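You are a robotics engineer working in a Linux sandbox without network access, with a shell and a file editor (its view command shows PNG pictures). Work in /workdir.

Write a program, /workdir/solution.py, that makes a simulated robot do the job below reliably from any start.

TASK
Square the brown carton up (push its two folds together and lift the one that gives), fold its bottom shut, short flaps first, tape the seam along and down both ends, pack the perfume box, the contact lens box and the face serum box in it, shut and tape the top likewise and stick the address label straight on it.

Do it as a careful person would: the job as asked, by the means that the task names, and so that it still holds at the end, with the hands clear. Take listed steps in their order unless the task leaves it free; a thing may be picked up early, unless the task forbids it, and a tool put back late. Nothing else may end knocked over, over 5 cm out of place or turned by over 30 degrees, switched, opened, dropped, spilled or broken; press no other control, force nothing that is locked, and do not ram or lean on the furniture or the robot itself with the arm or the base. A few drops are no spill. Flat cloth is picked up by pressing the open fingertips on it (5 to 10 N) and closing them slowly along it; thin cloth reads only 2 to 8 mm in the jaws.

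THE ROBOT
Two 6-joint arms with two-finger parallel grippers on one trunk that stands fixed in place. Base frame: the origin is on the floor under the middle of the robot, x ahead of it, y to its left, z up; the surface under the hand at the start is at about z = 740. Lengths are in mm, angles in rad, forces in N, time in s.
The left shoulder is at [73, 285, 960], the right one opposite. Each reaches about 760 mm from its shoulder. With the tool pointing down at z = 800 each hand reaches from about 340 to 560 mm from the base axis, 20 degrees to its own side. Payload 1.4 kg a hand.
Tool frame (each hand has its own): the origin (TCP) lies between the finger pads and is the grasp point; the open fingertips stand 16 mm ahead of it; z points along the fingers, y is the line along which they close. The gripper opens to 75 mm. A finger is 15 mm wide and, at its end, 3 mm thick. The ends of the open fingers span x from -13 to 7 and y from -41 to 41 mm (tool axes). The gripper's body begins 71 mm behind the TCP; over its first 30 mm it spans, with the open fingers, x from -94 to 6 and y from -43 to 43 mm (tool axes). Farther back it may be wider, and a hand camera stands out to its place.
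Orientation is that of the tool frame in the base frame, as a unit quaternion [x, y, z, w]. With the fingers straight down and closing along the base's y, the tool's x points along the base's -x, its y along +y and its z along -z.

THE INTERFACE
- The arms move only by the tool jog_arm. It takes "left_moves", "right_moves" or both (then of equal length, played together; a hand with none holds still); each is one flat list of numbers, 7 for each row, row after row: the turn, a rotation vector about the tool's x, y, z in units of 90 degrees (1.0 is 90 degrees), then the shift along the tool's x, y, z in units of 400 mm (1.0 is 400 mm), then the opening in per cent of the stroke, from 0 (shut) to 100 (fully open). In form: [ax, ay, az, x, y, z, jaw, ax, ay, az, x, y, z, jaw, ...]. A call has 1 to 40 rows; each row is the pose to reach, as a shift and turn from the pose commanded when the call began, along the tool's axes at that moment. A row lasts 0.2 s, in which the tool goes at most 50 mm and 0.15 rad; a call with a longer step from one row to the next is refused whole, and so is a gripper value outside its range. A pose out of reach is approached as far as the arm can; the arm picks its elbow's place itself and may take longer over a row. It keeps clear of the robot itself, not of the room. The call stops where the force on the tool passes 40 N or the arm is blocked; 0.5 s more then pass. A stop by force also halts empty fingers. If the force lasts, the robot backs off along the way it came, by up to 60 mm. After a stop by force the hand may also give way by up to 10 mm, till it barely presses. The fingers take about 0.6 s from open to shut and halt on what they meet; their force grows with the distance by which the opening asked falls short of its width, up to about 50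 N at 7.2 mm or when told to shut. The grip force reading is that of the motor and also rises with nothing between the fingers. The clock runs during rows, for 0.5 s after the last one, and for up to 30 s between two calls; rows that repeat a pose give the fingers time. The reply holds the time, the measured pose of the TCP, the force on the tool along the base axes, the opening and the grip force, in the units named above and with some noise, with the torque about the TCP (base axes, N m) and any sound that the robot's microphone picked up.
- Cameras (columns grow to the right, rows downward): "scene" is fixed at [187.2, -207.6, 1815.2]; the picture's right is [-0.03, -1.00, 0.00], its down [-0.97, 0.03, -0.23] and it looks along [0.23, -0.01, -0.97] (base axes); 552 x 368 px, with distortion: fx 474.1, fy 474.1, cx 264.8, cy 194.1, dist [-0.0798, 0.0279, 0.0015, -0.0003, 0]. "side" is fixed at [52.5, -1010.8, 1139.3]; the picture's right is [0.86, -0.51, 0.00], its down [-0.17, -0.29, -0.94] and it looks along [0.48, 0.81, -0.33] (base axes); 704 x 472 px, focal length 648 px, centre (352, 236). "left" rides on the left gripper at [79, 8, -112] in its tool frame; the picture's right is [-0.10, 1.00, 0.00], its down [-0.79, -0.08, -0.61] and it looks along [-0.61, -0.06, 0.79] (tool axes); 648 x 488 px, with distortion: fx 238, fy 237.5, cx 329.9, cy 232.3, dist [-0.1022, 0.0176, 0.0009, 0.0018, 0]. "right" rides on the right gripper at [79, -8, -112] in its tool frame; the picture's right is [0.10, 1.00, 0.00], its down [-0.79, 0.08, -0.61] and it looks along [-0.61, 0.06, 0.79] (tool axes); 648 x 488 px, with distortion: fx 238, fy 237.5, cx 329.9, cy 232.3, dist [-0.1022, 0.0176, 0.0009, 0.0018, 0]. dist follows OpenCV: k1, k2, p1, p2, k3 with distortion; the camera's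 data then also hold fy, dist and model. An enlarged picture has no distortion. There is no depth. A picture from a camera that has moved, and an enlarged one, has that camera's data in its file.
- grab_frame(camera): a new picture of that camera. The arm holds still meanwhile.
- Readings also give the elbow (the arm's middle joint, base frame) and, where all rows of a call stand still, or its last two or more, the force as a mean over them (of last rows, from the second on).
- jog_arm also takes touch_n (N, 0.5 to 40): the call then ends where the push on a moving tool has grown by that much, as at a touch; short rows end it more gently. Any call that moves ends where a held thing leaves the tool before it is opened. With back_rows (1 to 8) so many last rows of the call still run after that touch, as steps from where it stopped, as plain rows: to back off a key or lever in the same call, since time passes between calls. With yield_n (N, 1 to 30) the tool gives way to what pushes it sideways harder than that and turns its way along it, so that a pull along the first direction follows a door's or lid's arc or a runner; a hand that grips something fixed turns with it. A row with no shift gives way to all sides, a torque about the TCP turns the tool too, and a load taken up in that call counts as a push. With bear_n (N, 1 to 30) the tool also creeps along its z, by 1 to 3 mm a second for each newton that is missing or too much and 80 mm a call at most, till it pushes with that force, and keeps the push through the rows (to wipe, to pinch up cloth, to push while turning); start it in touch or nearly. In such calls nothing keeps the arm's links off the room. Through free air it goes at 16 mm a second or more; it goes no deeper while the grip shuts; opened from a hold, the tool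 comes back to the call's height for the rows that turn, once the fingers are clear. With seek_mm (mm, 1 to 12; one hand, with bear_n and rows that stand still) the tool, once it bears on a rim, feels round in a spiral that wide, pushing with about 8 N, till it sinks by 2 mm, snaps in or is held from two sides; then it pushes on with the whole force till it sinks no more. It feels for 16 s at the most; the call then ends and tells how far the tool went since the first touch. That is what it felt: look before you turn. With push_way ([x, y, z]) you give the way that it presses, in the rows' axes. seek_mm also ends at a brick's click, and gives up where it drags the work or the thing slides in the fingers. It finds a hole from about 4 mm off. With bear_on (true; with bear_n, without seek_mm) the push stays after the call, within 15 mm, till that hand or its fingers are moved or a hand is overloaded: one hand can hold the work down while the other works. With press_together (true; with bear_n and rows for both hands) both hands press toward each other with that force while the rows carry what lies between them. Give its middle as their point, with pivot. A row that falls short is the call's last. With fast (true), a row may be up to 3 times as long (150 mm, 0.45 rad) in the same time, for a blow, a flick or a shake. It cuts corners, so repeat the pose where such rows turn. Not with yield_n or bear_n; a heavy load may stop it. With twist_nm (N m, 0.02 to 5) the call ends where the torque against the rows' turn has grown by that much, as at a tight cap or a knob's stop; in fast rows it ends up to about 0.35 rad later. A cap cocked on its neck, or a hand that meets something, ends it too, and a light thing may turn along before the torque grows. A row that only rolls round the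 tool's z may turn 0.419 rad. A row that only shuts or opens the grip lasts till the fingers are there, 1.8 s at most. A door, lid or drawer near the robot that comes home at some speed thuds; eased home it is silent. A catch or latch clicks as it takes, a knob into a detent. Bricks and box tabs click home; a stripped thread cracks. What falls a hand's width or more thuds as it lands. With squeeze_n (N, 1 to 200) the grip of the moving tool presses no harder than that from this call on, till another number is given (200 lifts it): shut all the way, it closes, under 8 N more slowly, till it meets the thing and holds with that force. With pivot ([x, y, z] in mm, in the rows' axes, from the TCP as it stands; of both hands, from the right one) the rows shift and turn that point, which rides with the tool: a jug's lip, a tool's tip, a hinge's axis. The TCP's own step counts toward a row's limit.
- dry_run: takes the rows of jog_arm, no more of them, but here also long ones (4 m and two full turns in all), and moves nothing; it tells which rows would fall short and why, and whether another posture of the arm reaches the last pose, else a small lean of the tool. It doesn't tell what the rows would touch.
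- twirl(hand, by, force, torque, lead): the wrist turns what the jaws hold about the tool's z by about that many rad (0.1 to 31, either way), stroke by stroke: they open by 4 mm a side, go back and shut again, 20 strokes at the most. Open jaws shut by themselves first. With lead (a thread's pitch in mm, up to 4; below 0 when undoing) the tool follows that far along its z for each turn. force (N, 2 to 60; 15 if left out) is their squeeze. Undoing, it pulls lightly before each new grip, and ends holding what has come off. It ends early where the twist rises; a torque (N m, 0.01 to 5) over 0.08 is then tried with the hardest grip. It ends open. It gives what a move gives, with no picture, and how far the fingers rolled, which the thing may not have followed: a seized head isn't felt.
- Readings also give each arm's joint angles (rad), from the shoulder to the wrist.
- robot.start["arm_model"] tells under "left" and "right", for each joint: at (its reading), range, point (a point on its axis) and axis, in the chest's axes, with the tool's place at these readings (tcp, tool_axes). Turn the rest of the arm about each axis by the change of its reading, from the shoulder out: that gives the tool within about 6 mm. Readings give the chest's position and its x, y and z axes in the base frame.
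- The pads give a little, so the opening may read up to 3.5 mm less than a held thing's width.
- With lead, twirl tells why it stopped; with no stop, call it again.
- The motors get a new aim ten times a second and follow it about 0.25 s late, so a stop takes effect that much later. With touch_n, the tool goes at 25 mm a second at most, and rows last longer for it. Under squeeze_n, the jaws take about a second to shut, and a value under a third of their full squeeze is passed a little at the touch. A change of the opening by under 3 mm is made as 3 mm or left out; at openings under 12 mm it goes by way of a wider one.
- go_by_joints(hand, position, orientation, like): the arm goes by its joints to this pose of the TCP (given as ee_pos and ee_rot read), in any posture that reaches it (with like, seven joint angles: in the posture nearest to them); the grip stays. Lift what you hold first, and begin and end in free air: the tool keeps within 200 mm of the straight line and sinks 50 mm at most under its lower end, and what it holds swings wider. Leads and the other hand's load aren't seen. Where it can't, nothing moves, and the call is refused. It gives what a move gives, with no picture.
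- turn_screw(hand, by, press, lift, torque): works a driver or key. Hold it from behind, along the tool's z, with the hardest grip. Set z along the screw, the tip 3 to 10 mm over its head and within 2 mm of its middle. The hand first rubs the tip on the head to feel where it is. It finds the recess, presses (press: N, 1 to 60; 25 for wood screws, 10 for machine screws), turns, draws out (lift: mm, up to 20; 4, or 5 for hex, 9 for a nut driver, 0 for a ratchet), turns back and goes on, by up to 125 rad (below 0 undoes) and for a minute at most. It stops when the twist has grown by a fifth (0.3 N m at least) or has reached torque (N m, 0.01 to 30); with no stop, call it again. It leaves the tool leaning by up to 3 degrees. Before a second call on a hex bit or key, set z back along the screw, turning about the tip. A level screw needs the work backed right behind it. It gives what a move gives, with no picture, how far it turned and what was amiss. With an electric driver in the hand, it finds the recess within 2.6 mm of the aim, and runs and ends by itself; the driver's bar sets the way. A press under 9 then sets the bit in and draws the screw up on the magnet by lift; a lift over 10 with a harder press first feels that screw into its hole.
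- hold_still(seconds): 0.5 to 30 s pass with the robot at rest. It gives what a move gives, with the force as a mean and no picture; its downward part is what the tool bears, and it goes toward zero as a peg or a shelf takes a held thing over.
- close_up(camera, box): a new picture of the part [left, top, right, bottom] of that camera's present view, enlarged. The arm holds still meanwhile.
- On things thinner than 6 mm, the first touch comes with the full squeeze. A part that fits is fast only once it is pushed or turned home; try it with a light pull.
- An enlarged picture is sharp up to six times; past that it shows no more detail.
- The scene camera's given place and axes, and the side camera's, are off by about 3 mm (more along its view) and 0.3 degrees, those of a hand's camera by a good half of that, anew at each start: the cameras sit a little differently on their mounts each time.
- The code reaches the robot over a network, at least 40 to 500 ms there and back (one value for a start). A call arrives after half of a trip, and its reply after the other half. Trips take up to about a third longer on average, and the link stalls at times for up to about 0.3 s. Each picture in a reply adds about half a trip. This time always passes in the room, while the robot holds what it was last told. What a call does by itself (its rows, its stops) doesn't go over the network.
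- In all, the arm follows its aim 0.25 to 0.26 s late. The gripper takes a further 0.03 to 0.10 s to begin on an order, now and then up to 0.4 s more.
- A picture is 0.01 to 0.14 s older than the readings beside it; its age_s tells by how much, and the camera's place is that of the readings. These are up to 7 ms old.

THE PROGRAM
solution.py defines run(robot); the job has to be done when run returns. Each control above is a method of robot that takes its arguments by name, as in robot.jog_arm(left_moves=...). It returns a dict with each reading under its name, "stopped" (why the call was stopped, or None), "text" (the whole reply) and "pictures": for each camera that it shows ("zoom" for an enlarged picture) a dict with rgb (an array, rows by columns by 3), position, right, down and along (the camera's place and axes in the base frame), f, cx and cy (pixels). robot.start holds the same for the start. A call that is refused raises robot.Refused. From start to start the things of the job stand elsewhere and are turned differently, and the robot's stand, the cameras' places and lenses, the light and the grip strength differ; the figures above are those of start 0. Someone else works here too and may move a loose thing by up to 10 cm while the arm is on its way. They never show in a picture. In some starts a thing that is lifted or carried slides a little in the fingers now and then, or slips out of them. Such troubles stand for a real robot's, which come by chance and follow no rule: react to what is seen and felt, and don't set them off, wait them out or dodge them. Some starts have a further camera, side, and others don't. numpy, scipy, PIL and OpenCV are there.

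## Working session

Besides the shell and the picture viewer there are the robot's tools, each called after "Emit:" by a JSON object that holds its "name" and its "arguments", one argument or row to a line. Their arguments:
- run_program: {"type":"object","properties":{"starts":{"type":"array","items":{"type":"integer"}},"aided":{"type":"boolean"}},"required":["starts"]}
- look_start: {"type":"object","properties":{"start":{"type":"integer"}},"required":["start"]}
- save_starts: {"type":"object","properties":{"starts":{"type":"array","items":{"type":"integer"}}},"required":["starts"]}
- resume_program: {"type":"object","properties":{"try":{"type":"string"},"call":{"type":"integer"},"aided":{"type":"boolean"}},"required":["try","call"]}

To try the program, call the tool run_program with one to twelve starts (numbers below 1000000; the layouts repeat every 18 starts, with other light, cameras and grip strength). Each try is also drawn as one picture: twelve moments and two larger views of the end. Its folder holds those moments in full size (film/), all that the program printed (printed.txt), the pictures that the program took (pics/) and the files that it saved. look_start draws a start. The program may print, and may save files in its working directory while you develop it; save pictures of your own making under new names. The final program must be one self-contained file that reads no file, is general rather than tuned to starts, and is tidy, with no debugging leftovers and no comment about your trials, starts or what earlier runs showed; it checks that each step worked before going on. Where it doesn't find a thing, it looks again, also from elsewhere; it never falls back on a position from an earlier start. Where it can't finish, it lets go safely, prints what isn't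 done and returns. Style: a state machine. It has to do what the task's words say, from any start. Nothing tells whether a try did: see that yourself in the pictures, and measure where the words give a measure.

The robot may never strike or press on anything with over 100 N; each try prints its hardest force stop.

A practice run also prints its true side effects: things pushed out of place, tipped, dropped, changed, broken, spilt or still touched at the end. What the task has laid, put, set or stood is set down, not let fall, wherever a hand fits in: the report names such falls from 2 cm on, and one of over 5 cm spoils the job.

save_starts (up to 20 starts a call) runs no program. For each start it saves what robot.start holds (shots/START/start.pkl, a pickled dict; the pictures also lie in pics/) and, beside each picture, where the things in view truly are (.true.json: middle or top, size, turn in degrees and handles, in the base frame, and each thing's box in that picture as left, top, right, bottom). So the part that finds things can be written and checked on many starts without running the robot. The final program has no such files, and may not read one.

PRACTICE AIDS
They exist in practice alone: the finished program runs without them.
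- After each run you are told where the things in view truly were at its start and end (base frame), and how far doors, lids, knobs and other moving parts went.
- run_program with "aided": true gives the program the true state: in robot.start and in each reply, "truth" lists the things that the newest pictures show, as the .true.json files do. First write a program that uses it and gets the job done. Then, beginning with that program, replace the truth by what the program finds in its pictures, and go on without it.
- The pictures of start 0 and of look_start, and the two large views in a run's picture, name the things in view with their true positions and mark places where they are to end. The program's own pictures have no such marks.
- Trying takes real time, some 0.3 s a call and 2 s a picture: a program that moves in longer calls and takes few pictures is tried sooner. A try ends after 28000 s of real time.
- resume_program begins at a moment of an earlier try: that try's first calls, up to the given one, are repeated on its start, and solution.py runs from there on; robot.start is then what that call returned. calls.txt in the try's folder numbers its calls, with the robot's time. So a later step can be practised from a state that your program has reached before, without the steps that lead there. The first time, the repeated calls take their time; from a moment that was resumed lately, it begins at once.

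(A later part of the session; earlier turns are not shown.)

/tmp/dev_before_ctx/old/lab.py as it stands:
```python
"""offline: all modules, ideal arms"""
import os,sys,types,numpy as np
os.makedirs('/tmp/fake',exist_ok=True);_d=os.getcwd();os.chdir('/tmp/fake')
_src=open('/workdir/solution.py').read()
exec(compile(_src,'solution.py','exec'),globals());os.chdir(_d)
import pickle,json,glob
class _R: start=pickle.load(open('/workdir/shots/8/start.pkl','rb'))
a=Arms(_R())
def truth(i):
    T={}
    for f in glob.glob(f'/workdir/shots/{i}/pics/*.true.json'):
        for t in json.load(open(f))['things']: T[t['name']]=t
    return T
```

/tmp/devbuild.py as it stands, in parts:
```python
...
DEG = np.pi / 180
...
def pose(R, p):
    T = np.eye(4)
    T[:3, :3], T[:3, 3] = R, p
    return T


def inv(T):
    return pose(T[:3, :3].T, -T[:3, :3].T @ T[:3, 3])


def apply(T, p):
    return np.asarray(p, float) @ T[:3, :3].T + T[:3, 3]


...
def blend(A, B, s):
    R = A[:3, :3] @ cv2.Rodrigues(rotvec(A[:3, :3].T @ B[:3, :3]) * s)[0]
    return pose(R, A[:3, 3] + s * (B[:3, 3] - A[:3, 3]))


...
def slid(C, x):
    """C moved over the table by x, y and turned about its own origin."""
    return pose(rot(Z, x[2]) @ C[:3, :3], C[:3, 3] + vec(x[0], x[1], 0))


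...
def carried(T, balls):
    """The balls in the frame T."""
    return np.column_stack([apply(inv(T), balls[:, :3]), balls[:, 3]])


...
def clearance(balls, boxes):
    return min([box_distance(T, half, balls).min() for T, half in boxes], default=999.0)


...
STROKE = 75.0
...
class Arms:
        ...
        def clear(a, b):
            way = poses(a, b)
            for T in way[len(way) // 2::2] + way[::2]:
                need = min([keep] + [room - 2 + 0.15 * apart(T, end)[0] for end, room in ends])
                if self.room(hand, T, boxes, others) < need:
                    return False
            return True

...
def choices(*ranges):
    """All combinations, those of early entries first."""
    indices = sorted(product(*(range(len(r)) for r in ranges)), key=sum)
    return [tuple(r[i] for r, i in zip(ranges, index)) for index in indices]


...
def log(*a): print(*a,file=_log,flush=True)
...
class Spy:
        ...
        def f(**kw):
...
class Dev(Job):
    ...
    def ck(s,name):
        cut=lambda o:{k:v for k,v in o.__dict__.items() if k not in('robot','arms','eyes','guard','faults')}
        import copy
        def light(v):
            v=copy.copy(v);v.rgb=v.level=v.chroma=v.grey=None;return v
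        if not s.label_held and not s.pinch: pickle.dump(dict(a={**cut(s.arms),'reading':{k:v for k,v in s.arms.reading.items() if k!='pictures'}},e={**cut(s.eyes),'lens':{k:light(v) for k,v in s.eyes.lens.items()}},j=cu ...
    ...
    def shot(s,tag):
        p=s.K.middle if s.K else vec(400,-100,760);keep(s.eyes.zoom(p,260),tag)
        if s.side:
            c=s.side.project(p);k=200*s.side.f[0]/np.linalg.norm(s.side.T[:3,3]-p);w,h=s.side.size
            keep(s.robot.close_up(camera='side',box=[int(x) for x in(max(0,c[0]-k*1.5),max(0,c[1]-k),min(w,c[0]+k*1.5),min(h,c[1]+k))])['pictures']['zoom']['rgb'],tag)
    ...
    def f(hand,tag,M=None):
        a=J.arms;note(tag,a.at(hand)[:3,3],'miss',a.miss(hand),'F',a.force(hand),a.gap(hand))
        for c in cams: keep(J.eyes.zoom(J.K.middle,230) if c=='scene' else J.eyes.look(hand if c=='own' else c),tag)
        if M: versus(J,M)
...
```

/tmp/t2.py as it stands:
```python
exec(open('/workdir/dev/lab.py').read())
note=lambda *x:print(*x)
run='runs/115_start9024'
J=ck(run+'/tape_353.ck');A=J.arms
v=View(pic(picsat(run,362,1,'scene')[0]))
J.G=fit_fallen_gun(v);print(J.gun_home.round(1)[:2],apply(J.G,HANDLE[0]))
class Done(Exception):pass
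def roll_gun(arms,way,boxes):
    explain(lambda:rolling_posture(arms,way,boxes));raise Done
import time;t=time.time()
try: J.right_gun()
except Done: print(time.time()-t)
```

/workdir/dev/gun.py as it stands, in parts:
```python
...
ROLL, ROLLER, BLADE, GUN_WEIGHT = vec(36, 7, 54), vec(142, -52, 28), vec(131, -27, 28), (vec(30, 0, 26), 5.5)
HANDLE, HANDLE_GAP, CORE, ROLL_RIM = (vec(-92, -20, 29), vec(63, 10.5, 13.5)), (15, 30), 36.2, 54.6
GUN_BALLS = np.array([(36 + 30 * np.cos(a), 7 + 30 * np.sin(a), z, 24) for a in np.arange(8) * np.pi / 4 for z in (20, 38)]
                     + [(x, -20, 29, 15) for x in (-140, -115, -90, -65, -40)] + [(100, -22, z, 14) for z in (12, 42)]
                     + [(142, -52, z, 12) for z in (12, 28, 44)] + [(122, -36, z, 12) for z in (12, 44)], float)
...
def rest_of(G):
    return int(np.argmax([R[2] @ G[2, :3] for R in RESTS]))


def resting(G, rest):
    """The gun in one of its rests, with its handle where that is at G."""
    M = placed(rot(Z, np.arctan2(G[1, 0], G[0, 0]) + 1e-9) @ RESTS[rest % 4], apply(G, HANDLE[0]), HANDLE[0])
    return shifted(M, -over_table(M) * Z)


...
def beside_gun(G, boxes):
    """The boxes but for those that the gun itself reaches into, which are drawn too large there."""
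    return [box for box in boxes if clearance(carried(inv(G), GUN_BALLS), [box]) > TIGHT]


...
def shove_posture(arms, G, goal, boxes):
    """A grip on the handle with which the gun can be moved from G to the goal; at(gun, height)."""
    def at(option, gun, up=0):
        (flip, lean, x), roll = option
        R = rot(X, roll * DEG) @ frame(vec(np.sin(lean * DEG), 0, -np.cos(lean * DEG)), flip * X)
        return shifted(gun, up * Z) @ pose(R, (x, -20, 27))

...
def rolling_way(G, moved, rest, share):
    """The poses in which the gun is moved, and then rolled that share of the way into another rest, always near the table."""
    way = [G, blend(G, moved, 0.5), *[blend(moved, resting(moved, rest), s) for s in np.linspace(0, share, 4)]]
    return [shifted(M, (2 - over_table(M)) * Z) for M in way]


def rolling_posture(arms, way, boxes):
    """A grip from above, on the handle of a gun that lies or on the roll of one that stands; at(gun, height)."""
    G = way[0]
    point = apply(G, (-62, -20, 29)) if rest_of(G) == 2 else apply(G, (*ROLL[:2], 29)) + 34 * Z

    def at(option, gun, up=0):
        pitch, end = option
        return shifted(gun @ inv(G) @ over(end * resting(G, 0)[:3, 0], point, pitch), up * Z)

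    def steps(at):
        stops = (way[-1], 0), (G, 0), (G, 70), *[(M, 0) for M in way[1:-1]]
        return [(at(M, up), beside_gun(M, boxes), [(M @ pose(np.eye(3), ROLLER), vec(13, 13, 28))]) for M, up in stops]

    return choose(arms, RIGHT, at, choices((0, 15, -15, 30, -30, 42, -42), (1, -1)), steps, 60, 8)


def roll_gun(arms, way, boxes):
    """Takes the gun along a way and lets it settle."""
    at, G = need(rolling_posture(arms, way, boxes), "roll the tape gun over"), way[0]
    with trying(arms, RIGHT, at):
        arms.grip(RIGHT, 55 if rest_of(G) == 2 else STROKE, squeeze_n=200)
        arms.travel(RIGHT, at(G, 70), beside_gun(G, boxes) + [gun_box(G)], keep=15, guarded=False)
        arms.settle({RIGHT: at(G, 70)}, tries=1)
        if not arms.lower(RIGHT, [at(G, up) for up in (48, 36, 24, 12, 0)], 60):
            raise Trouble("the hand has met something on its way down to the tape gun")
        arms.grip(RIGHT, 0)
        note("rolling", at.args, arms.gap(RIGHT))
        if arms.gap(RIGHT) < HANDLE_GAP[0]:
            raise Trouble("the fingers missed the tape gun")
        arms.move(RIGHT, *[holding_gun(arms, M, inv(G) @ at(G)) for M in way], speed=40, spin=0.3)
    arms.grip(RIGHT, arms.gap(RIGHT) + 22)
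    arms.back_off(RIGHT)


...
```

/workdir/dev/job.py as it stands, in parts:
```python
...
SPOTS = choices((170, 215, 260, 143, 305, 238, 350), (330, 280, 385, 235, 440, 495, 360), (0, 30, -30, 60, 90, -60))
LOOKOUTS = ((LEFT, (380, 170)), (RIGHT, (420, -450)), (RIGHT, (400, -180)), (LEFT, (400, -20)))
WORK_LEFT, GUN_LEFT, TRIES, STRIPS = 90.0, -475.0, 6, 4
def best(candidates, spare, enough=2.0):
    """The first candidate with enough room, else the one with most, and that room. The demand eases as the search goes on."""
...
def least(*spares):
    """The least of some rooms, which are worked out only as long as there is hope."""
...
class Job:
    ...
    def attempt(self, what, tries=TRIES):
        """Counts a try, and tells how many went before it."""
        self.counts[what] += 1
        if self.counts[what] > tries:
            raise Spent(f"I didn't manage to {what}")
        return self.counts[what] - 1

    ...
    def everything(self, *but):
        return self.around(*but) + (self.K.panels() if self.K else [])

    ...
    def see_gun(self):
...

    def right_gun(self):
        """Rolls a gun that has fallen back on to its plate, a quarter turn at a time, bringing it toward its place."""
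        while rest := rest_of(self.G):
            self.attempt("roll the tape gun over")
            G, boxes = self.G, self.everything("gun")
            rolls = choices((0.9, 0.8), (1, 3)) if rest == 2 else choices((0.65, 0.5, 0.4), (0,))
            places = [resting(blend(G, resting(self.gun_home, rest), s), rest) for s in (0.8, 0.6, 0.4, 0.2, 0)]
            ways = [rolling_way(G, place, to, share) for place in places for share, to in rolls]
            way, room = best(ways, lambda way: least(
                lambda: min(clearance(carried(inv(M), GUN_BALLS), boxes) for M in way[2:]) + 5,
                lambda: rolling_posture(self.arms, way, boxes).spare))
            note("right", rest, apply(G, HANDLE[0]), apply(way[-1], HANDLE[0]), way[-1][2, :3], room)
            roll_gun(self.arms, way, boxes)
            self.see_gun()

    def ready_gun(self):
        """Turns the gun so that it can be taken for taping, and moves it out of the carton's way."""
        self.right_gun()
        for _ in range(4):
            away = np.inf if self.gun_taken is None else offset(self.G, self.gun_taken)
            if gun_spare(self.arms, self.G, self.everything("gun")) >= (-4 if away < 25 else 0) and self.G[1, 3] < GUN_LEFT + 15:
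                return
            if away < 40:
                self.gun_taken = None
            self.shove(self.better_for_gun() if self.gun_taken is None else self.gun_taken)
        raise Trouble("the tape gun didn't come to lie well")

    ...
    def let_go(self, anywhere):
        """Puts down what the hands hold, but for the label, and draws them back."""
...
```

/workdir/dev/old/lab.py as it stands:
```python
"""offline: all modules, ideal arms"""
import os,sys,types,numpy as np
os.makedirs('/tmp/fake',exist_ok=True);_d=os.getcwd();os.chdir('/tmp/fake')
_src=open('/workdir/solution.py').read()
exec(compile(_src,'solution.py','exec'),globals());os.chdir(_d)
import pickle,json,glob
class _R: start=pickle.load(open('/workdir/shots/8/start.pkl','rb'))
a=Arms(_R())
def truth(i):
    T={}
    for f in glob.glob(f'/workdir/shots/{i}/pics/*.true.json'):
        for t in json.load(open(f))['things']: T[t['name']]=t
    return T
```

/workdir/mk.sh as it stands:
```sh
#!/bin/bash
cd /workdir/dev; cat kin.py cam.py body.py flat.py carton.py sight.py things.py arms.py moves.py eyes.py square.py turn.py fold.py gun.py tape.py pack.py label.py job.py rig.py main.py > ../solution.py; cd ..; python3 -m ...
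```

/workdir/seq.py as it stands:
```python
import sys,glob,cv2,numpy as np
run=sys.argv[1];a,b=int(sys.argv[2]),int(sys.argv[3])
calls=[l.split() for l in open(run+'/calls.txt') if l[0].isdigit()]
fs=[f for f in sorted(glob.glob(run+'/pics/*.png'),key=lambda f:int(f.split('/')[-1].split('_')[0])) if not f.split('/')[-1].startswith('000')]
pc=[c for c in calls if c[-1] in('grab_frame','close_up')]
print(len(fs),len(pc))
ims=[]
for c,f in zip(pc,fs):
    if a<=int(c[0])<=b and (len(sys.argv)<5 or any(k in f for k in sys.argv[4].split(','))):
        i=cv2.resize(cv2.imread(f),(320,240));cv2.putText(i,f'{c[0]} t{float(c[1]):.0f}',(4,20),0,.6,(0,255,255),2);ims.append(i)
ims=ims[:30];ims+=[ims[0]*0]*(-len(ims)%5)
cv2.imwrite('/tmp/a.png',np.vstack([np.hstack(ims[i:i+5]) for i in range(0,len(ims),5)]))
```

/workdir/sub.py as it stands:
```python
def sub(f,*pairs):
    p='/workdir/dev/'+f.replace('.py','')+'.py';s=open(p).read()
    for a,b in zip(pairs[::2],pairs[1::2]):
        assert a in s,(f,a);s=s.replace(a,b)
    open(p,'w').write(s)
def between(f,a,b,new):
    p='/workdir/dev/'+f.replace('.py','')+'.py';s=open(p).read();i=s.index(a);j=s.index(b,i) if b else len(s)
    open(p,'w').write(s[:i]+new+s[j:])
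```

```bash
cd /workdir && cat >> /tmp/t2.py <<'E'
G=J.G;boxes=J.everything('gun');home=resting(J.gun_home,3)
for s,t in [(.8,.8),(.6,.6),(.4,.4),(.2,.2),(1,0),(.7,0),(.4,0),(1,.3),(.7,.3),(1,.6)]:
    P=resting(pose(blend(G,home,t)[:3,:3],blend(G,home,s)[:3,3]),3);out=[]
    for share in(.65,.5,.4):
        way=rolling_way(G,P,0,share);p=rolling_posture(A,way,boxes)
        out.append((round(min(clearance(carried(inv(M),GUN_BALLS),boxes) for M in way[2:])),round(p.spare),p.at.args[0]))
    print(s,t,out)
E
python3 /tmp/t2.py | tail -n 10
```

```text
0.8 0.8 [(7, -179, (30, 1)), (12, -152, (30, 1)), (16, -125, (15, 1))]
0.6 0.6 [(15, -140, (42, -1)), (19, -121, (42, -1)), (23, -106, (42, -1))]
0.4 0.4 [(38, -86, (42, -1)), (39, -68, (42, -1)), (42, -55, (42, -1))]
0.2 0.2 [(36, -54, (42, -1)), (36, -50, (30, -1)), (36, -50, (30, -1))]
1 0 [(200, 8, (-15, 1)), (200, 8, (-15, 1)), (200, 8, (-15, 1))]
0.7 0 [(126, 5, (-30, 1)), (126, 5, (-30, 1)), (126, 5, (-30, 1))]
0.4 0 [(62, 1, (-42, 1)), (62, 1, (-42, 1)), (62, 1, (-42, 1))]
1 0.3 [(144, -6, (-42, 1)), (145, 5, (-30, 1)), (148, 5, (-30, 1))]
0.7 0.3 [(104, -47, (-42, 1)), (105, -32, (-42, 1)), (107, -19, (-42, 1))]
1 0.6 [(72, -99, (42, -1)), (76, -80, (42, -1)), (81, -65, (42, -1))]
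```

```bash
cd /workdir && cat > /tmp/e.py <<'E'
from sub import *
between('job', "    def right_gun(self):", "    def ready_gun(self):", '''    def right_gun(self):
        """Rolls a gun that has fallen back on to its plate, a quarter turn at a time, at a place where it can be taken again."""
        arms = self.arms
        while rest := rest_of(self.G):
            self.attempt("roll the tape gun over")
            G, boxes = self.G, self.everything("gun")
            places = [slid(G, (x - G[0, 3], y - G[1, 3], turn * DEG + 1e-9)) for x, y, turn in RIGHTING_PLACES]
            rolls = choices((0.9, 0.8), (1, 3)) if rest == 2 else choices((0.65, 0.45), (0,))
            way, room = best((rolling_way(G, place, to, share) for place in places for share, to in rolls), lambda way: least(
                lambda: apply(way[-1], GUN_BALLS[:, :3])[:, 0].min() - self.front - 30,
                lambda: min(clearance(carried(inv(M), GUN_BALLS), beside_gun(G, boxes)) for M in way[1:]),
                lambda: rolling_posture(arms, way, boxes).spare,
                lambda: shove_posture(arms, *[resting(way[-1], 0)] * 2, boxes).spare))
            note("right", rest, apply(G, HANDLE[0]), apply(way[-1], HANDLE[0]), way[-1][2, :3], room)
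            roll_gun(arms, way, boxes)
            self.see_gun()

''')
sub('job', "LOOKOUTS = (", "RIGHTING_PLACES = choices((380, 440, 320), (-490, -430, -550), (0, -30, 30))\nLOOKOUTS = (")
E
PYTHONPATH=. python3 /tmp/e.py && cat > dev/main.py <<'E'
def run(robot):
    J=Dev(robot,resume=('115_start9024',308))
    try:
        J.see_gun();J.ready_gun();J.see_gun();log('G',J.G[:3,3],np.arctan2(J.G[1,0],J.G[0,0])/DEG,rest_of(J.G))
    except J.faults as t: log('!!',t,traceback.format_exc()[-300:])
    J.shot('end')
E
./mk.sh && sed -i '/^G=J.G/,$d' /tmp/t2.py && python3 /tmp/t2.py | tail -n +5 | head -3
```

```text
right 3 [ 625.9 -468.2  772.9] [ 419.2 -585.1  789.7] [ 0.1 -0.5  0.9] 8
right ((-15, 1),) 8
  0 reach 48 j4 avoid 51(box7,ball49) touch 11(box0,ball39) own 102 
```

Emit:
{"name": "resume_program", "arguments": {
  "try": "115_start9024",
  "call": 308
}}

```text
start 9024: the program ran to its end; ended at 807 s after 44 calls; force stops 0; side effects: none; picture: runs/116_start9024/film.png
truly, at the start (base frame, mm): brown carton middle [343.0, -190.0, 742.0], turned -95.0 degrees; perfume box middle [325.0, 132.0, 758.0], turned -164.0 degrees; brown carton inside top [299.0, -186.0, 818.0], turned -95.0 degrees; contact lens box middle [422.0, 24.0, 753.0], turned 85.0 degrees; face serum box middle [423.0, 293.0, 757.0], turned -72.0 degrees; address label middle [528.0, 90.0, 815.0], turned -81.0 degrees; brown carton left wall middle [346.0, -160.0, 748.0], turned to 2.0 degrees (shut 90.0, open 0.0); brown carton left top flap middle [430.0, -168.0, 748.0], turned to 0.0 degrees (shut 90.0, open 0.0); brown carton left bottom flap middle [261.0, -153.0, 748.0], turned to 0.0 degrees (shut 90.0, open 0.0); brown carton front top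 flap middle [432.0, -198.0, 742.0], turned to 0.0 degrees (shut 90.0, open 0.0); brown carton front bottom flap middle [255.0, -182.0, 742.0], turned to 0.0 degrees (shut 90.0, open 0.0); brown carton back wall middle [330.0, -340.0, 751.0], turned to 178.0 degrees (shut 90.0, open 0.0); brown carton back top flap middle [418.0, -348.0, 751.0], turned to 0.0 degrees (shut 90.0, open 0.0); brown carton back bottom flap middle [241.0, -332.0, 751.0], turned to 0.0 degrees (shut 90.0, open 0.0); brown carton right wall middle [327.0, -370.0, 744.0], turned to 2.0 degrees (shut 90.0, open 0.0); brown carton right top flap middle [412.0, -377.0, 744.0], turned to -0.0 degrees (shut 90.0, open 0.0)
truly, at the end (base frame, mm): brown carton middle [275.0, -155.0, 866.0], turned -49.0 degrees; perfume box middle [325.0, 132.0, 758.0], turned -164.0 degrees; brown carton inside top [333.0, -105.0, 911.0], turned -49.0 degrees; contact lens box middle [290.0, 205.0, 753.0], turned -150.0 degrees; face serum box middle [423.0, 293.0, 757.0], turned -72.0 degrees; address label middle [528.0, 90.0, 815.0], turned -81.0 degrees; red tape gun middle [439.0, -572.0, 769.0], turned 21.0 degrees
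truly, parts that move: brown carton left wall turns from 90 (shut) to 0 (open) degrees: 2 at the start, 2 to 135 on the way, 88.4 at the end; brown carton left top flap turns from 90 (shut) to 0 (open) degrees: 0 at the start, 0 to 0.1 on the way, 0.1 at the end; brown carton left bottom flap turns from 90 (shut) to 0 (open) degrees: 0 at the start, 0 to 139.4 on the way, 87.9 at the end; brown carton front top flap turns from 90 (shut) to 0 (open) degrees: 0 at the start, -0.4 to 5.6 on the way, 0.2 at the end; brown carton front bottom flap turns from 90 (shut) to 0 (open) degrees: 0 at the start, -23.8 to 76.9 on the way, 43.9 at the end; brown carton back wall turns from 90 (shut) to 0 (open) degrees: 178 at the start, 45 to 178 on the way, 91.6 at the end; brown carton back top flap turns from 90 (shut) to 0 (open) degrees: 0 at the start, -0.3 to 5.1 on the way, 1.1 at the end; brown carton back bottom flap turns from 90 (shut) to 0 (open) degrees: 0 at the start, -15.8 to 77.5 on the way, 44.7 at the end
```

```bash
cd /workdir && cut -c1-170 runs/116_start9024/log.txt; python3 seq.py runs/116_start9024 0 9999 >/dev/null; ls runs/116_start9024/pics/*.png | tail -22 | xargs -n1 basename | tr '\n' ' '; python3 - <<'E'
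import cv2,glob,numpy as np
fs=sorted(glob.glob('runs/116_start9024/pics/*.png'),key=lambda f:int(f.split('/')[-1].split('_')[0]))
fs=[f for f in fs if 'scene' in f or 'zoom' in f][:8]
ims=[cv2.resize(cv2.imread(f),(380,260)) for f in fs];ims+=[ims[0]*0]*(8-len(ims))
cv2.imwrite('/tmp/a.png',np.vstack([np.hstack(ims[:4]),np.hstack(ims[4:])]))
E
```

```text
  . handle 0.7
  . see gun 0.07 0.29
  . handle 0.75
  . rests [0.19, 0.38, 0.16, 0.55]
  . right 3 [ 625.7 -468.7  772.9] [ 423.4 -583.2  789.7] [ 0.1 -0.5  0.9] 8
  . rolling [[-15   1]] 54.1
  . see gun 0.82 0.68
  . gun [ 363.7 -499.8  745.9] 0.56 1.0
  . gun [ 363.6 -500.6  745.4] 0.55 1.0
  . see gun 0.76 0.7
  . see gun 0.76 0.7
G [ 439.8 -564.3  740. ] 21.61444229830474 0
357_zoom.png 358_scene.png 359_zoom.png 374_scene.png 375_zoom.png 378_right.png 381_right.png 390_right.png 397_scene.png 398_zoom.png 399_scene.png 400_zoom.png 401_zoom.png 402_zoom.png 
```

View /tmp/a.png

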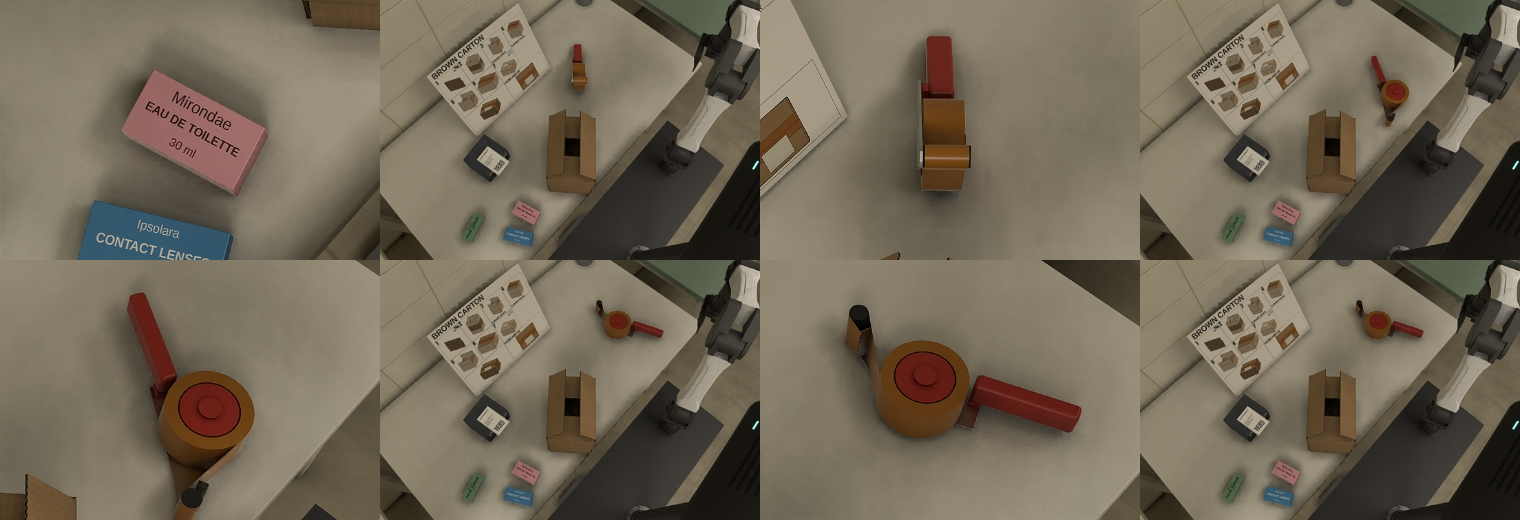

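```bash
cd /workdir && cat > /tmp/e.py <<'E'
from sub import *
sub('gun', "point = apply(G, (-62, -20, 29)) if rest_of(G) == 2 else apply(G, (*ROLL[:2], 29)) + 34 * Z", "point = apply(G, (*ROLL[:2], 29)) + 34 * Z if rest_of(G) % 2 else apply(G, (-62, -20, 29))",
 "55 if rest_of(G) == 2 else STROKE", "STROKE if rest_of(G) % 2 else 55")
E
PYTHONPATH=. python3 /tmp/e.py && cat > dev/main.py <<'E'
def run(robot):
    J=Dev(robot,'square');J.run();arms=J.arms;J.ck('square')
    def force(tos):
        G,boxes=J.G,J.everything('gun')
        places=[slid(G,(x-G[0,3],y-G[1,3],t*DEG+1e-9)) for x,y,t in choices((400,340,460),(-520,-570),(0,40,80,-30))]
        rolls=choices((0.65,0.45) if rest_of(G)%2 else (0.9,0.8),tos)
        way,room=best((rolling_way(G,p,to,s) for p in places for s,to in rolls),lambda w:least(lambda:min(clearance(carried(inv(M),GUN_BALLS),boxes) for M in w[2:])+5,lambda:rolling_posture(arms,w,boxes).spare))
        log('FORCE',tos,room,way[-1][2,:3]);roll_gun(arms,way,boxes);J.see_gun();log('  now',rest_of(J.G));J.shot('forced')
    try:
        J.see_gun();J.gun_home=J.gun_taken=J.G
        for plan in (((1,),),((1,3),(2,))):
            try:
                for tos in plan: force(tos)
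            except J.faults as t: log('!! forcing',t);J.let_go(False)
            for _ in range(3):
                try: J.see_gun();J.ready_gun();log('READY',rest_of(J.G));break
                except J.faults as t: log('!!',t);J.let_go(False)
            J.counts.clear()
    except Exception as t: log('!!!',t,traceback.format_exc()[-300:])
    J.shot('end')
E
./mk.sh
```

```text
(no output)
```

Emit:
{"name": "run_program", "arguments": {
  "starts": [9025,9026,9027,9030,9033]
}}

```text
start 9025: the program ran to its end; ended at 215 s after 146 calls; force stops 0; side effects: none; picture: runs/117_start9025/film.png
truly, at the start (base frame, mm): brown carton middle [400.0, -65.0, 742.0], turned -90.0 degrees; perfume box middle [387.0, 112.0, 758.0], turned 179.0 degrees; brown carton inside top [355.0, -65.0, 818.0], turned -90.0 degrees; contact lens box middle [488.0, 273.0, 753.0], turned 177.0 degrees; face serum box middle [404.0, 296.0, 757.0], turned -89.0 degrees; address label middle [498.0, 150.0, 815.0], turned -90.0 degrees; brown carton left bottom flap middle [315.0, -35.0, 748.0], turned to 0.0 degrees (shut 90.0, open 0.0); brown carton front bottom flap middle [311.0, -65.0, 742.0], turned to 0.0 degrees (shut 90.0, open 0.0); brown carton left wall middle [400.0, -35.0, 748.0], turned to 2.0 degrees (shut 90.0, open 0.0); brown carton back bottom flap middle [311.0, -215.0, 751.0], turned to 0.0 degrees (shut 90.0, open 0.0); brown carton back wall middle [400.0, -215.0, 751.0], turned to 178.0 degrees (shut 90.0, open 0.0); brown carton right bottom flap middle [315.0, -245.0, 744.0], turned to -0.0 degrees (shut 90.0, open 0.0); brown carton right wall middle [400.0, -245.0, 744.0], turned to 2.0 degrees (shut 90.0, open 0.0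); brown carton left top flap middle [485.0, -35.0, 748.0], turned to 0.0 degrees (shut 90.0, open 0.0); brown carton front top flap middle [489.0, -65.0, 742.0], turned to 0.0 degrees (shut 90.0, open 0.0); brown carton back top flap middle [489.0, -215.0, 751.0], turned to 0.0 degrees (shut 90.0, open 0.0)
truly, at the end (base frame, mm): brown carton middle [319.0, -110.0, 742.0], turned -91.0 degrees; perfume box middle [328.0, 165.0, 758.0], turned -179.0 degrees; brown carton inside top [274.0, -109.0, 818.0], turned -91.0 degrees; contact lens box middle [488.0, 273.0, 753.0], turned 177.0 degrees; face serum box middle [404.0, 296.0, 757.0], turned -89.0 degrees; address label middle [498.0, 150.0, 815.0], turned -90.0 degrees; red tape gun middle [419.0, -480.0, 769.0], turned 28.0 degrees; brown carton right bottom flap middle [230.0, -288.0, 744.0], turned to -0.0 degrees (shut 90.0, open 0.0); brown carton back bottom flap middle [226.0, -258.0, 751.0], turned to 0.0 degrees (shut 90.0, open 0.0); brown carton right wall middle [315.0, -290.0, 744.0], turned to 2.0 degrees (shut 90.0, open 0.0); brown carton back wall middle [315.0, -260.0, 751.0], turned to 178.0 degrees (shut 90.0, open 0.0)
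truly, parts that move: brown carton left bottom flap turns from 90 (shut) to 0 (open) degrees: 0 at the start, 0 to 0 on the way, 0 at the end; brown carton front bottom flap turns from 90 (shut) to 0 (open) degrees: 0 at the start, 0 to 0 on the way, 0 at the end; brown carton left wall turns from 90 (shut) to 0 (open) degrees: 2 at the start, 2 to 2 on the way, 2 at the end; brown carton back bottom flap turns from 90 (shut) to 0 (open) degrees: 0 at the start, 0 to 0 on the way, 0 at the end; brown carton back wall turns from 90 (shut) to 0 (open) degrees: 178 at the start, 178 to 178 on the way, 178 at the end; brown carton right bottom flap turns from 90 (shut) to 0 (open) degrees: -0 at the start, -0 to -0 on the way, -0 at the end; brown carton right wall turns from 90 (shut) to 0 (open) degrees: 2 at the start, 2 to 2 on the way, 2 at the end; brown carton left top flap turns from 90 (shut) to 0 (open) degrees: 0 at the start, 0 to 0 on the way, 0 at the end

start 9026: the program ran to its end; ended at 122 s after 98 calls; force stops 0; side effects: none; picture: runs/117_start9026/film.png
truly, at the start (base frame, mm): brown carton middle [340.0, -108.0, 742.0], turned -79.0 degrees; perfume box middle [357.0, 194.0, 758.0], turned 119.0 degrees; brown carton inside top [296.0, -117.0, 818.0], turned -79.0 degrees; contact lens box middle [272.0, 184.0, 753.0], turned 95.0 degrees; face serum box middle [526.0, 264.0, 757.0], turned -100.0 degrees; address label middle [535.0, 101.0, 815.0], turned -118.0 degrees; brown carton left wall middle [334.0, -79.0, 748.0], turned to 2.0 degrees (shut 90.0, open 0.0); brown carton left bottom flap middle [251.0, -96.0, 748.0], turned to 0.0 degrees (shut 90.0, open 0.0); brown carton front bottom flap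 middle [253.0, -126.0, 742.0], turned to 0.0 degrees (shut 90.0, open 0.0); brown carton left top flap middle [417.0, -62.0, 748.0], turned to 0.0 degrees (shut 90.0, open 0.0); brown carton front top flap middle [427.0, -91.0, 742.0], turned to 0.0 degrees (shut 90.0, open 0.0); brown carton back wall middle [370.0, -255.0, 751.0], turned to 178.0 degrees (shut 90.0, open 0.0); brown carton back bottom flap middle [283.0, -273.0, 751.0], turned to 0.0 degrees (shut 90.0, open 0.0); brown carton back top flap middle [457.0, -238.0, 751.0], turned to 0.0 degrees (shut 90.0, open 0.0); brown carton right wall middle [376.0, -285.0, 744.0], turned to 2.0 degrees (shut 90.0, open 0.0); brown carton right bottom flap middle [293.0, -302.0, 744.0], turned to -0.0 degrees (shut 90.0, open 0.0)
truly, at the end (base frame, mm): perfume box middle [357.0, 194.0, 758.0], turned 119.0 degrees; brown carton inside top [296.0, -117.0, 818.0], turned -79.0 degrees; contact lens box middle [272.0, 184.0, 753.0], turned 95.0 degrees; face serum box middle [526.0, 264.0, 757.0], turned -100.0 degrees; address label middle [535.0, 101.0, 815.0], turned -118.0 degrees; red tape gun middle [454.0, -545.0, 769.0], turned 22.0 degrees; brown carton right bottom flap middle [293.0, -302.0, 744.0], turned to -0.0 degrees (shut 90.0, open 0.0); brown carton back bottom flap middle [283.0, -273.0, 751.0], turned to 0.0 degrees (shut 90.0, open 0.0); brown carton right wall middle [376.0, -285.0, 744.0], turned to 2.0 degrees (shut 90.0, open 0.0)
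truly, parts that move: brown carton left wall turns from 90 (shut) to 0 (open) degrees: 2 at the start, 2 to 2 on the way, 2 at the end; brown carton left bottom flap turns from 90 (shut) to 0 (open) degrees: 0 at the start, 0 to 0 on the way, 0 at the end; brown carton front bottom flap turns from 90 (shut) to 0 (open) degrees: 0 at the start, 0 to 0 on the way, 0 at the end; brown carton left top flap turns from 90 (shut) to 0 (open) degrees: 0 at the start, 0 to 0 on the way, 0 at the end; brown carton front top flap turns from 90 (shut) to 0 (open) degrees: 0 at the start, 0 to 0 on the way, 0 at the end; brown carton back wall turns from 90 (shut) to 0 (open) degrees: 178 at the start, 178 to 178 on the way, 178 at the end; brown carton back bottom flap turns from 90 (shut) to 0 (open) degrees: 0 at the start, 0 to 0 on the way, 0 at the end; brown carton back top flap turns from 90 (shut) to 0 (open) degrees: 0 at the start, 0 to 0 on the way, 0 at the end

start 9027: the program ran to its end; ended at 299 s after 197 calls; force stops 0; side effects: none; picture: runs/117_start9027/film.png
truly, at the start (base frame, mm): brown carton middle [379.0, -207.0, 742.0], turned -80.0 degrees; perfume box middle [392.0, 32.0, 758.0], turned -9.0 degrees; brown carton inside top [335.0, -214.0, 818.0], turned -80.0 degrees; contact lens box middle [308.0, 148.0, 753.0], turned 18.0 degrees; face serum box middle [498.0, 141.0, 757.0], turned -77.0 degrees; address label middle [508.0, -18.0, 815.0], turned -83.0 degrees; brown carton left bottom flap middle [290.0, -192.0, 748.0], turned to 0.0 degrees (shut 90.0, open 0.0); brown carton front bottom flap middle [292.0, -222.0, 742.0], turned to 0.0 degrees (shut 90.0, open 0.0); brown carton left wall middle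 [374.0, -177.0, 748.0], turned to 2.0 degrees (shut 90.0, open 0.0); brown carton back bottom flap middle [317.0, -370.0, 751.0], turned to 0.0 degrees (shut 90.0, open 0.0); brown carton back wall middle [405.0, -354.0, 751.0], turned to 178.0 degrees (shut 90.0, open 0.0); brown carton right bottom flap middle [327.0, -398.0, 744.0], turned to -0.0 degrees (shut 90.0, open 0.0); brown carton right wall middle [410.0, -384.0, 744.0], turned to 2.0 degrees (shut 90.0, open 0.0); brown carton left top flap middle [458.0, -162.0, 748.0], turned to 0.0 degrees (shut 90.0, open 0.0); brown carton front top flap middle [467.0, -191.0, 742.0], turned to 0.0 degrees (shut 90.0, open 0.0); brown carton back top flap middle [493.0, -339.0, 751.0], turned to 0.0 degrees (shut 90.0, open 0.0)
truly, at the end (base frame, mm): brown carton middle [340.0, -213.0, 742.0], turned -84.0 degrees; perfume box middle [439.0, 170.0, 758.0], turned 30.0 degrees; brown carton inside top [296.0, -217.0, 818.0], turned -84.0 degrees; contact lens box middle [308.0, 148.0, 753.0], turned 18.0 degrees; face serum box middle [332.0, 261.0, 757.0], turned -180.0 degrees; address label middle [508.0, -18.0, 815.0], turned -83.0 degrees; brown carton right bottom flap middle [275.0, -401.0, 744.0], turned to -0.1 degrees (shut 90.0, open 0.0); brown carton back bottom flap middle [268.0, -371.0, 751.0], turned to 0.5 degrees (shut 90.0, open 0.0); brown carton right wall middle [360.0, -392.0, 744.0], turned to 2.0 degrees (shut 90.0, open 0.0); brown carton back wall middle [356.0, -362.0, 751.0], turned to 178.0 degrees (shut 90.0, open 0.0); red tape gun middle [491.0, -603.0, 769.0], turned 27.0 degrees; brown carton right top flap middle [444.0, -382.0, 745.0], turned to 0.4 degrees (shut 90.0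, open 0.0); brown carton back top flap middle [445.0, -352.0, 751.0], turned to -0.0 degrees (shut 90.0, open 0.0); folded pyjama top middle [420.0, 897.0, 771.0], turned -89.0 degrees; folded pyjama top middle [412.0, 900.0, 750.0], turned -91.0 degrees
truly, parts that move: brown carton left bottom flap turns from 90 (shut) to 0 (open) degrees: 0 at the start, 0 to 0.2 on the way, 0.2 at the end; brown carton front bottom flap turns from 90 (shut) to 0 (open) degrees: 0 at the start, 0 to 0.1 on the way, 0.1 at the end; brown carton left wall turns from 90 (shut) to 0 (open) degrees: 2 at the start, 2 to 2 on the way, 2 at the end; brown carton back bottom flap turns from 90 (shut) to 0 (open) degrees: 0 at the start, 0 to 0.5 on the way, 0.5 at the end; brown carton back wall turns from 90 (shut) to 0 (open) degrees: 178 at the start, 178 to 178 on the way, 178 at the end; brown carton right bottom flap turns from 90 (shut) to 0 (open) degrees: -0 at the start, -0.1 to -0 on the way, -0.1 at the end; brown carton right wall turns from 90 (shut) to 0 (open) degrees: 2 at the start, 2 to 2 on the way, 2 at the end; brown carton left top flap turns from 90 (shut) to 0 (open) degrees: 0 at the start, 0 to 0 on the way, 0 at the end

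start 9030: the program crashed; ended at 95 s after 60 calls; force stops 0; side effects: none; picture: runs/117_start9030/film.png
truly, at the start (base frame, mm): brown carton middle [500.0, -165.0, 742.0], turned -90.0 degrees; perfume box middle [496.0, 4.0, 758.0], turned 176.0 degrees; brown carton inside top [455.0, -165.0, 818.0], turned -90.0 degrees; contact lens box middle [351.0, 127.0, 753.0], turned -99.0 degrees; face serum box middle [523.0, 157.0, 757.0], turned -99.0 degrees; address label middle [598.0, 50.0, 815.0], turned -90.0 degrees; brown carton front bottom flap middle [411.0, -165.0, 742.0], turned to 0.0 degrees (shut 90.0, open 0.0); brown carton left bottom flap middle [415.0, -135.0, 748.0], turned to 0.0 degrees (shut 90.0, open 0.0); brown carton back bottom flap middle [411.0, -315.0, 751.0], turned to 0.0 degrees (shut 90.0, open 0.0); brown carton right bottom flap middle [415.0, -345.0, 744.0], turned to -0.0 degrees (shut 90.0, open 0.0); brown carton left wall middle [500.0, -135.0, 748.0], turned to 2.0 degrees (shut 90.0, open 0.0); brown carton back wall middle [500.0, -315.0, 751.0], turned to 178.0 degrees (shut 90.0, open 0.0); brown carton right wall middle [500.0, -345.0, 744.0], turned to 2.0 degrees (shut 90.0, open 0.0); brown carton left top flap middle [585.0, -135.0, 748.0], turned to 0.0 degrees (shut 90.0, open 0.0); brown carton front top flap middle [589.0, -165.0, 742.0], turned to 0.0 degrees (shut 90.0, open 0.0); brown carton back top flap middle [589.0, -315.0, 751.0], turned to 0.0 degrees (shut 90.0, open 0.0)
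truly, at the end (base frame, mm): brown carton middle [500.0, -165.0, 742.0], turned -90.0 degrees; perfume box middle [496.0, 4.0, 758.0], turned 176.0 degrees; brown carton inside top [455.0, -165.0, 818.0], turned -90.0 degrees; contact lens box middle [382.0, 63.0, 753.0], turned -99.0 degrees; face serum box middle [523.0, 157.0, 757.0], turned -99.0 degrees; address label middle [598.0, 50.0, 815.0], turned -90.0 degrees; brown carton left bottom flap middle [415.0, -135.0, 748.0], turned to 0.0 degrees (shut 90.0, open 0.0); label feeder middle [631.0, 50.0, 777.0], turned -90.0 degrees; brown carton front bottom flap middle [411.0, -165.0, 742.0], turned to 0.0 degrees (shut 90.0, open 0.0); brown carton left wall middle [500.0, -135.0, 748.0], turned to 2.0 degrees (shut 90.0, open 0.0); brown carton left top flap middle [585.0, -135.0, 748.0], turned to 0.0 degrees (shut 90.0, open 0.0); brown carton front top flap middle [589.0, -165.0, 742.0], turned to 0.0 degrees (shut 90.0, open 0.0); brown carton right bottom flap middle [415.0, -345.0, 744.0], turned to -0.0 degrees (shut 90.0, open 0.0); red tape gun middle [524.0, -576.0, 769.0], turned 10.0 degrees; brown carton back bottom flap middle [411.0, -315.0, 751.0], turned to 0.0 degrees (shut 90.0, open 0.0)
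truly, parts that move: brown carton front bottom flap turns from 90 (shut) to 0 (open) degrees: 0 at the start, 0 to 0 on the way, 0 at the end; brown carton left bottom flap turns from 90 (shut) to 0 (open) degrees: 0 at the start, 0 to 0 on the way, 0 at the end; brown carton back bottom flap turns from 90 (shut) to 0 (open) degrees: 0 at the start, 0 to 0 on the way, 0 at the end; brown carton right bottom flap turns from 90 (shut) to 0 (open) degrees: -0 at the start, -0 to -0 on the way, -0 at the end; brown carton left wall turns from 90 (shut) to 0 (open) degrees: 2 at the start, 2 to 2 on the way, 2 at the end; brown carton back wall turns from 90 (shut) to 0 (open) degrees: 178 at the start, 178 to 178 on the way, 178 at the end; brown carton right wall turns from 90 (shut) to 0 (open) degrees: 2 at the start, 2 to 2 on the way, 2 at the end; brown carton left top flap turns from 90 (shut) to 0 (open) degrees: 0 at the start, 0 to 0 on the way, 0 at the end
Traceback (most recent call last):
  File "solution.py", line 3556, in run
    J=Dev(robot,'square');J.run();arms=J.arms;J.ck('square')
                                              ~~~~^^^^^^^^^^
  File "solution.py", line 3512, in ck
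    if not s.label_held and not s.pinch: pickle.dump(dict(a={**cut(s.arms),'reading':{k:v for k,v in s.arms.reading.items() if k!='pictures'}},e={**cut(s.eyes),'lens':{k:light(v) for k,v in s.eyes.lens.items()}},j=cut(s),n=s.robot.n,state=name),open(f'{name}_{s.robot.n}.ck','wb'))
                                         ~~~~~~~~~~~^^^^^^^^^^^^^^^^^^^^^^^^^^^^^^^^^^^^^^^^^^^^^^^^^^^^^^^^^^^^^^^^^^^^^^^^^^^^^^^^^^^^^^^^^^^^^^^^^^^^^^^^^^^^^^^^^^^^^^^^^^^^^^^^^^^^^^^^^^^^^^^^^^^^^^^^^^^^^^^^^^^^^^^^^^^^^^^^^^^^^^^^^^^^^^^^^^^^^^^^^^^^^^^^^^^^^^^^^^^^^^^^^^^^^
AttributeError: Can't get local object 'good_posture.<locals>.at'

start 9033: the program ran to its end; ended at 218 s after 169 calls; force stops 0; side effects: none; picture: runs/117_start9033/film.png
truly, at the start (base frame, mm): brown carton middle [387.0, -120.0, 742.0], turned -83.0 degrees; perfume box middle [371.0, 71.0, 758.0], turned -76.0 degrees; brown carton inside top [342.0, -126.0, 818.0], turned -83.0 degrees; contact lens box middle [436.0, 280.0, 753.0], turned -6.0 degrees; face serum box middle [272.0, 127.0, 757.0], turned -149.0 degrees; address label middle [519.0, 78.0, 815.0], turned -68.0 degrees; brown carton left bottom flap middle [299.0, -100.0, 748.0], turned to 0.0 degrees (shut 90.0, open 0.0); brown carton front bottom flap middle [299.0, -131.0, 742.0], turned to 0.0 degrees (shut 90.0, open 0.0); brown carton left wall middle [383.0, -90.0, 748.0], turned to 2.0 degrees (shut 90.0, open 0.0); brown carton back bottom flap middle [316.0, -280.0, 751.0], turned to 0.0 degrees (shut 90.0, open 0.0); label feeder middle [550.0, 91.0, 777.0], turned -68.0 degrees; brown carton left top flap middle [467.0, -80.0, 748.0], turned to 0.0 degrees (shut 90.0, open 0.0); brown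 carton back wall middle [405.0, -269.0, 751.0], turned to 178.0 degrees (shut 90.0, open 0.0); brown carton right bottom flap middle [324.0, -309.0, 744.0], turned to -0.0 degrees (shut 90.0, open 0.0); brown carton front top flap middle [475.0, -110.0, 742.0], turned to 0.0 degrees (shut 90.0, open 0.0); brown carton right wall middle [408.0, -299.0, 744.0], turned to 2.0 degrees (shut 90.0, open 0.0)
truly, at the end (base frame, mm): brown carton middle [336.0, -134.0, 742.0], turned -88.0 degrees; perfume box middle [346.0, 146.0, 758.0], turned 1.0 degrees; brown carton inside top [292.0, -136.0, 818.0], turned -88.0 degrees; contact lens box middle [436.0, 280.0, 753.0], turned -6.0 degrees; face serum box middle [340.0, 218.0, 757.0], turned -179.0 degrees; address label middle [519.0, 78.0, 815.0], turned -68.0 degrees; red tape gun middle [417.0, -514.0, 769.0], turned 24.0 degrees; brown carton right bottom flap middle [259.0, -317.0, 744.0], turned to -0.0 degrees (shut 90.0, open 0.0); brown carton back bottom flap middle [254.0, -287.0, 751.0], turned to 0.0 degrees (shut 90.0, open 0.0); brown carton right wall middle [344.0, -314.0, 744.0], turned to 2.0 degrees (shut 90.0, open 0.0); brown carton back wall middle [343.0, -284.0, 751.0], turned to 178.0 degrees (shut 90.0, open 0.0); brown carton right top flap middle [429.0, -310.0, 744.0], turned to -0.0 degrees (shut 90.0, open 0.0)
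truly, parts that move: brown carton left bottom flap turns from 90 (shut) to 0 (open) degrees: 0 at the start, 0 to 0 on the way, 0 at the end; brown carton front bottom flap turns from 90 (shut) to 0 (open) degrees: 0 at the start, 0 to 0 on the way, 0 at the end; brown carton left wall turns from 90 (shut) to 0 (open) degrees: 2 at the start, 2 to 2 on the way, 2 at the end; brown carton back bottom flap turns from 90 (shut) to 0 (open) degrees: 0 at the start, 0 to 0 on the way, 0 at the end; brown carton left top flap turns from 90 (shut) to 0 (open) degrees: 0 at the start, 0 to 0 on the way, 0 at the end; brown carton back wall turns from 90 (shut) to 0 (open) degrees: 178 at the start, 178 to 178 on the way, 178 at the end; brown carton right bottom flap turns from 90 (shut) to 0 (open) degrees: -0 at the start, -0 to -0 on the way, -0 at the end; brown carton front top flap turns from 90 (shut) to 0 (open) degrees: 0 at the start, 0 to 0 on the way, 0 at the end
```

```bash
cd /workdir && for s in 9025 9026 9027 9033; do echo "== $s"; sed -n '/^square/,$p' runs/117_start$s/log.txt | grep -v "  . gun \|handle" | cut -c1-110 | tr '\n' '|' | sed 's/|  \. /; /g'; echo; done; for s in 9027 9030; do grep -B3 "^!! clear" runs/115_start$s/log.txt | cut -c1-120; done
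```

```text
== 9025
square n=127 t=184 cpu=22; see gun 0.8 0.64|FORCE (1,) -38.8848969564217 [0.1 0.9 0.3]|!! forcing no room to roll the tape gun over; see gun 0.81 0.64|READY 0|FORCE (1, 3) 8 [ 0.3 -0.9  0.2]|!! forcing the hand has met something on its way down to the tape gun; see gun 0.78 0.64|READY 0|
== 9026
square n=77 t=90 cpu=12; see gun 0.86 0.71|FORCE (1,) -11.566688614857412 [0.1 0.9 0.3]|!! forcing no room to roll the tape gun over; see gun 0.86 0.71|READY 0|FORCE (1, 3) 6.0401427675166115 [ 0.3 -0.9  0.2]|!! forcing the hand has met something on its way down to the tape gun; see gun 0.86 0.71|READY 0|
== 9027
square n=149 t=217 cpu=24; see gun 0.89 0.68|FORCE (1,) -8.179988962565814 [0.1 1.  0.2]|!! forcing no room to roll the tape gun over; see gun 0.89 0.68|READY 0|FORCE (1, 3) -0.3289667268542047 [ 0.3 -0.9  0.3]; rolling [[-15  -1]] 21.9; see gun 0.84 0.7|  now 0|FORCE (2,) -9.434924505375127 [-0.  -0.3 -1. ]|!! forcing no room to roll the tape gun over; see gun 0.85 0.7; see gun 0.89 0.68|READY 0|
== 9033
square n=151 t=192 cpu=23; see gun 0.88 0.59|FORCE (1,) -11.56668861485764 [0.1 0.9 0.3]|!! forcing no room to roll the tape gun over; see gun 0.88 0.59|READY 0|FORCE (1, 3) 8 [ 0.3 -0.9  0.2]|!! forcing the hand has met something on its way down to the tape gun; see gun 0.88 0.58|READY 0|
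  . aside face serum box left [10  0  1  0] [330. 260.] 3.0
  . good face serum box [3.1 0.1] [46. 17. 17.] 0.93 1.0 0.98
  . good face serum box [0. 0.] [46. 17. 17.] 0.0 0.0 0.0
!! clear_table the face serum box isn't where it was ['put_aside', 'take', 'pick'] 58
  . aside perfume box left [10  0  1  0] [495. 305.] 3.0
  . good perfume box [1.1 3.1] [44. 23. 18.] 1.0 1.0 1.0
  . good perfume box [0. 0.] [44. 23. 18.] 0.0 0.0 0.0
!! clear_table the perfume box isn't where it was ['put_aside', 'take', 'pick'] 79
```

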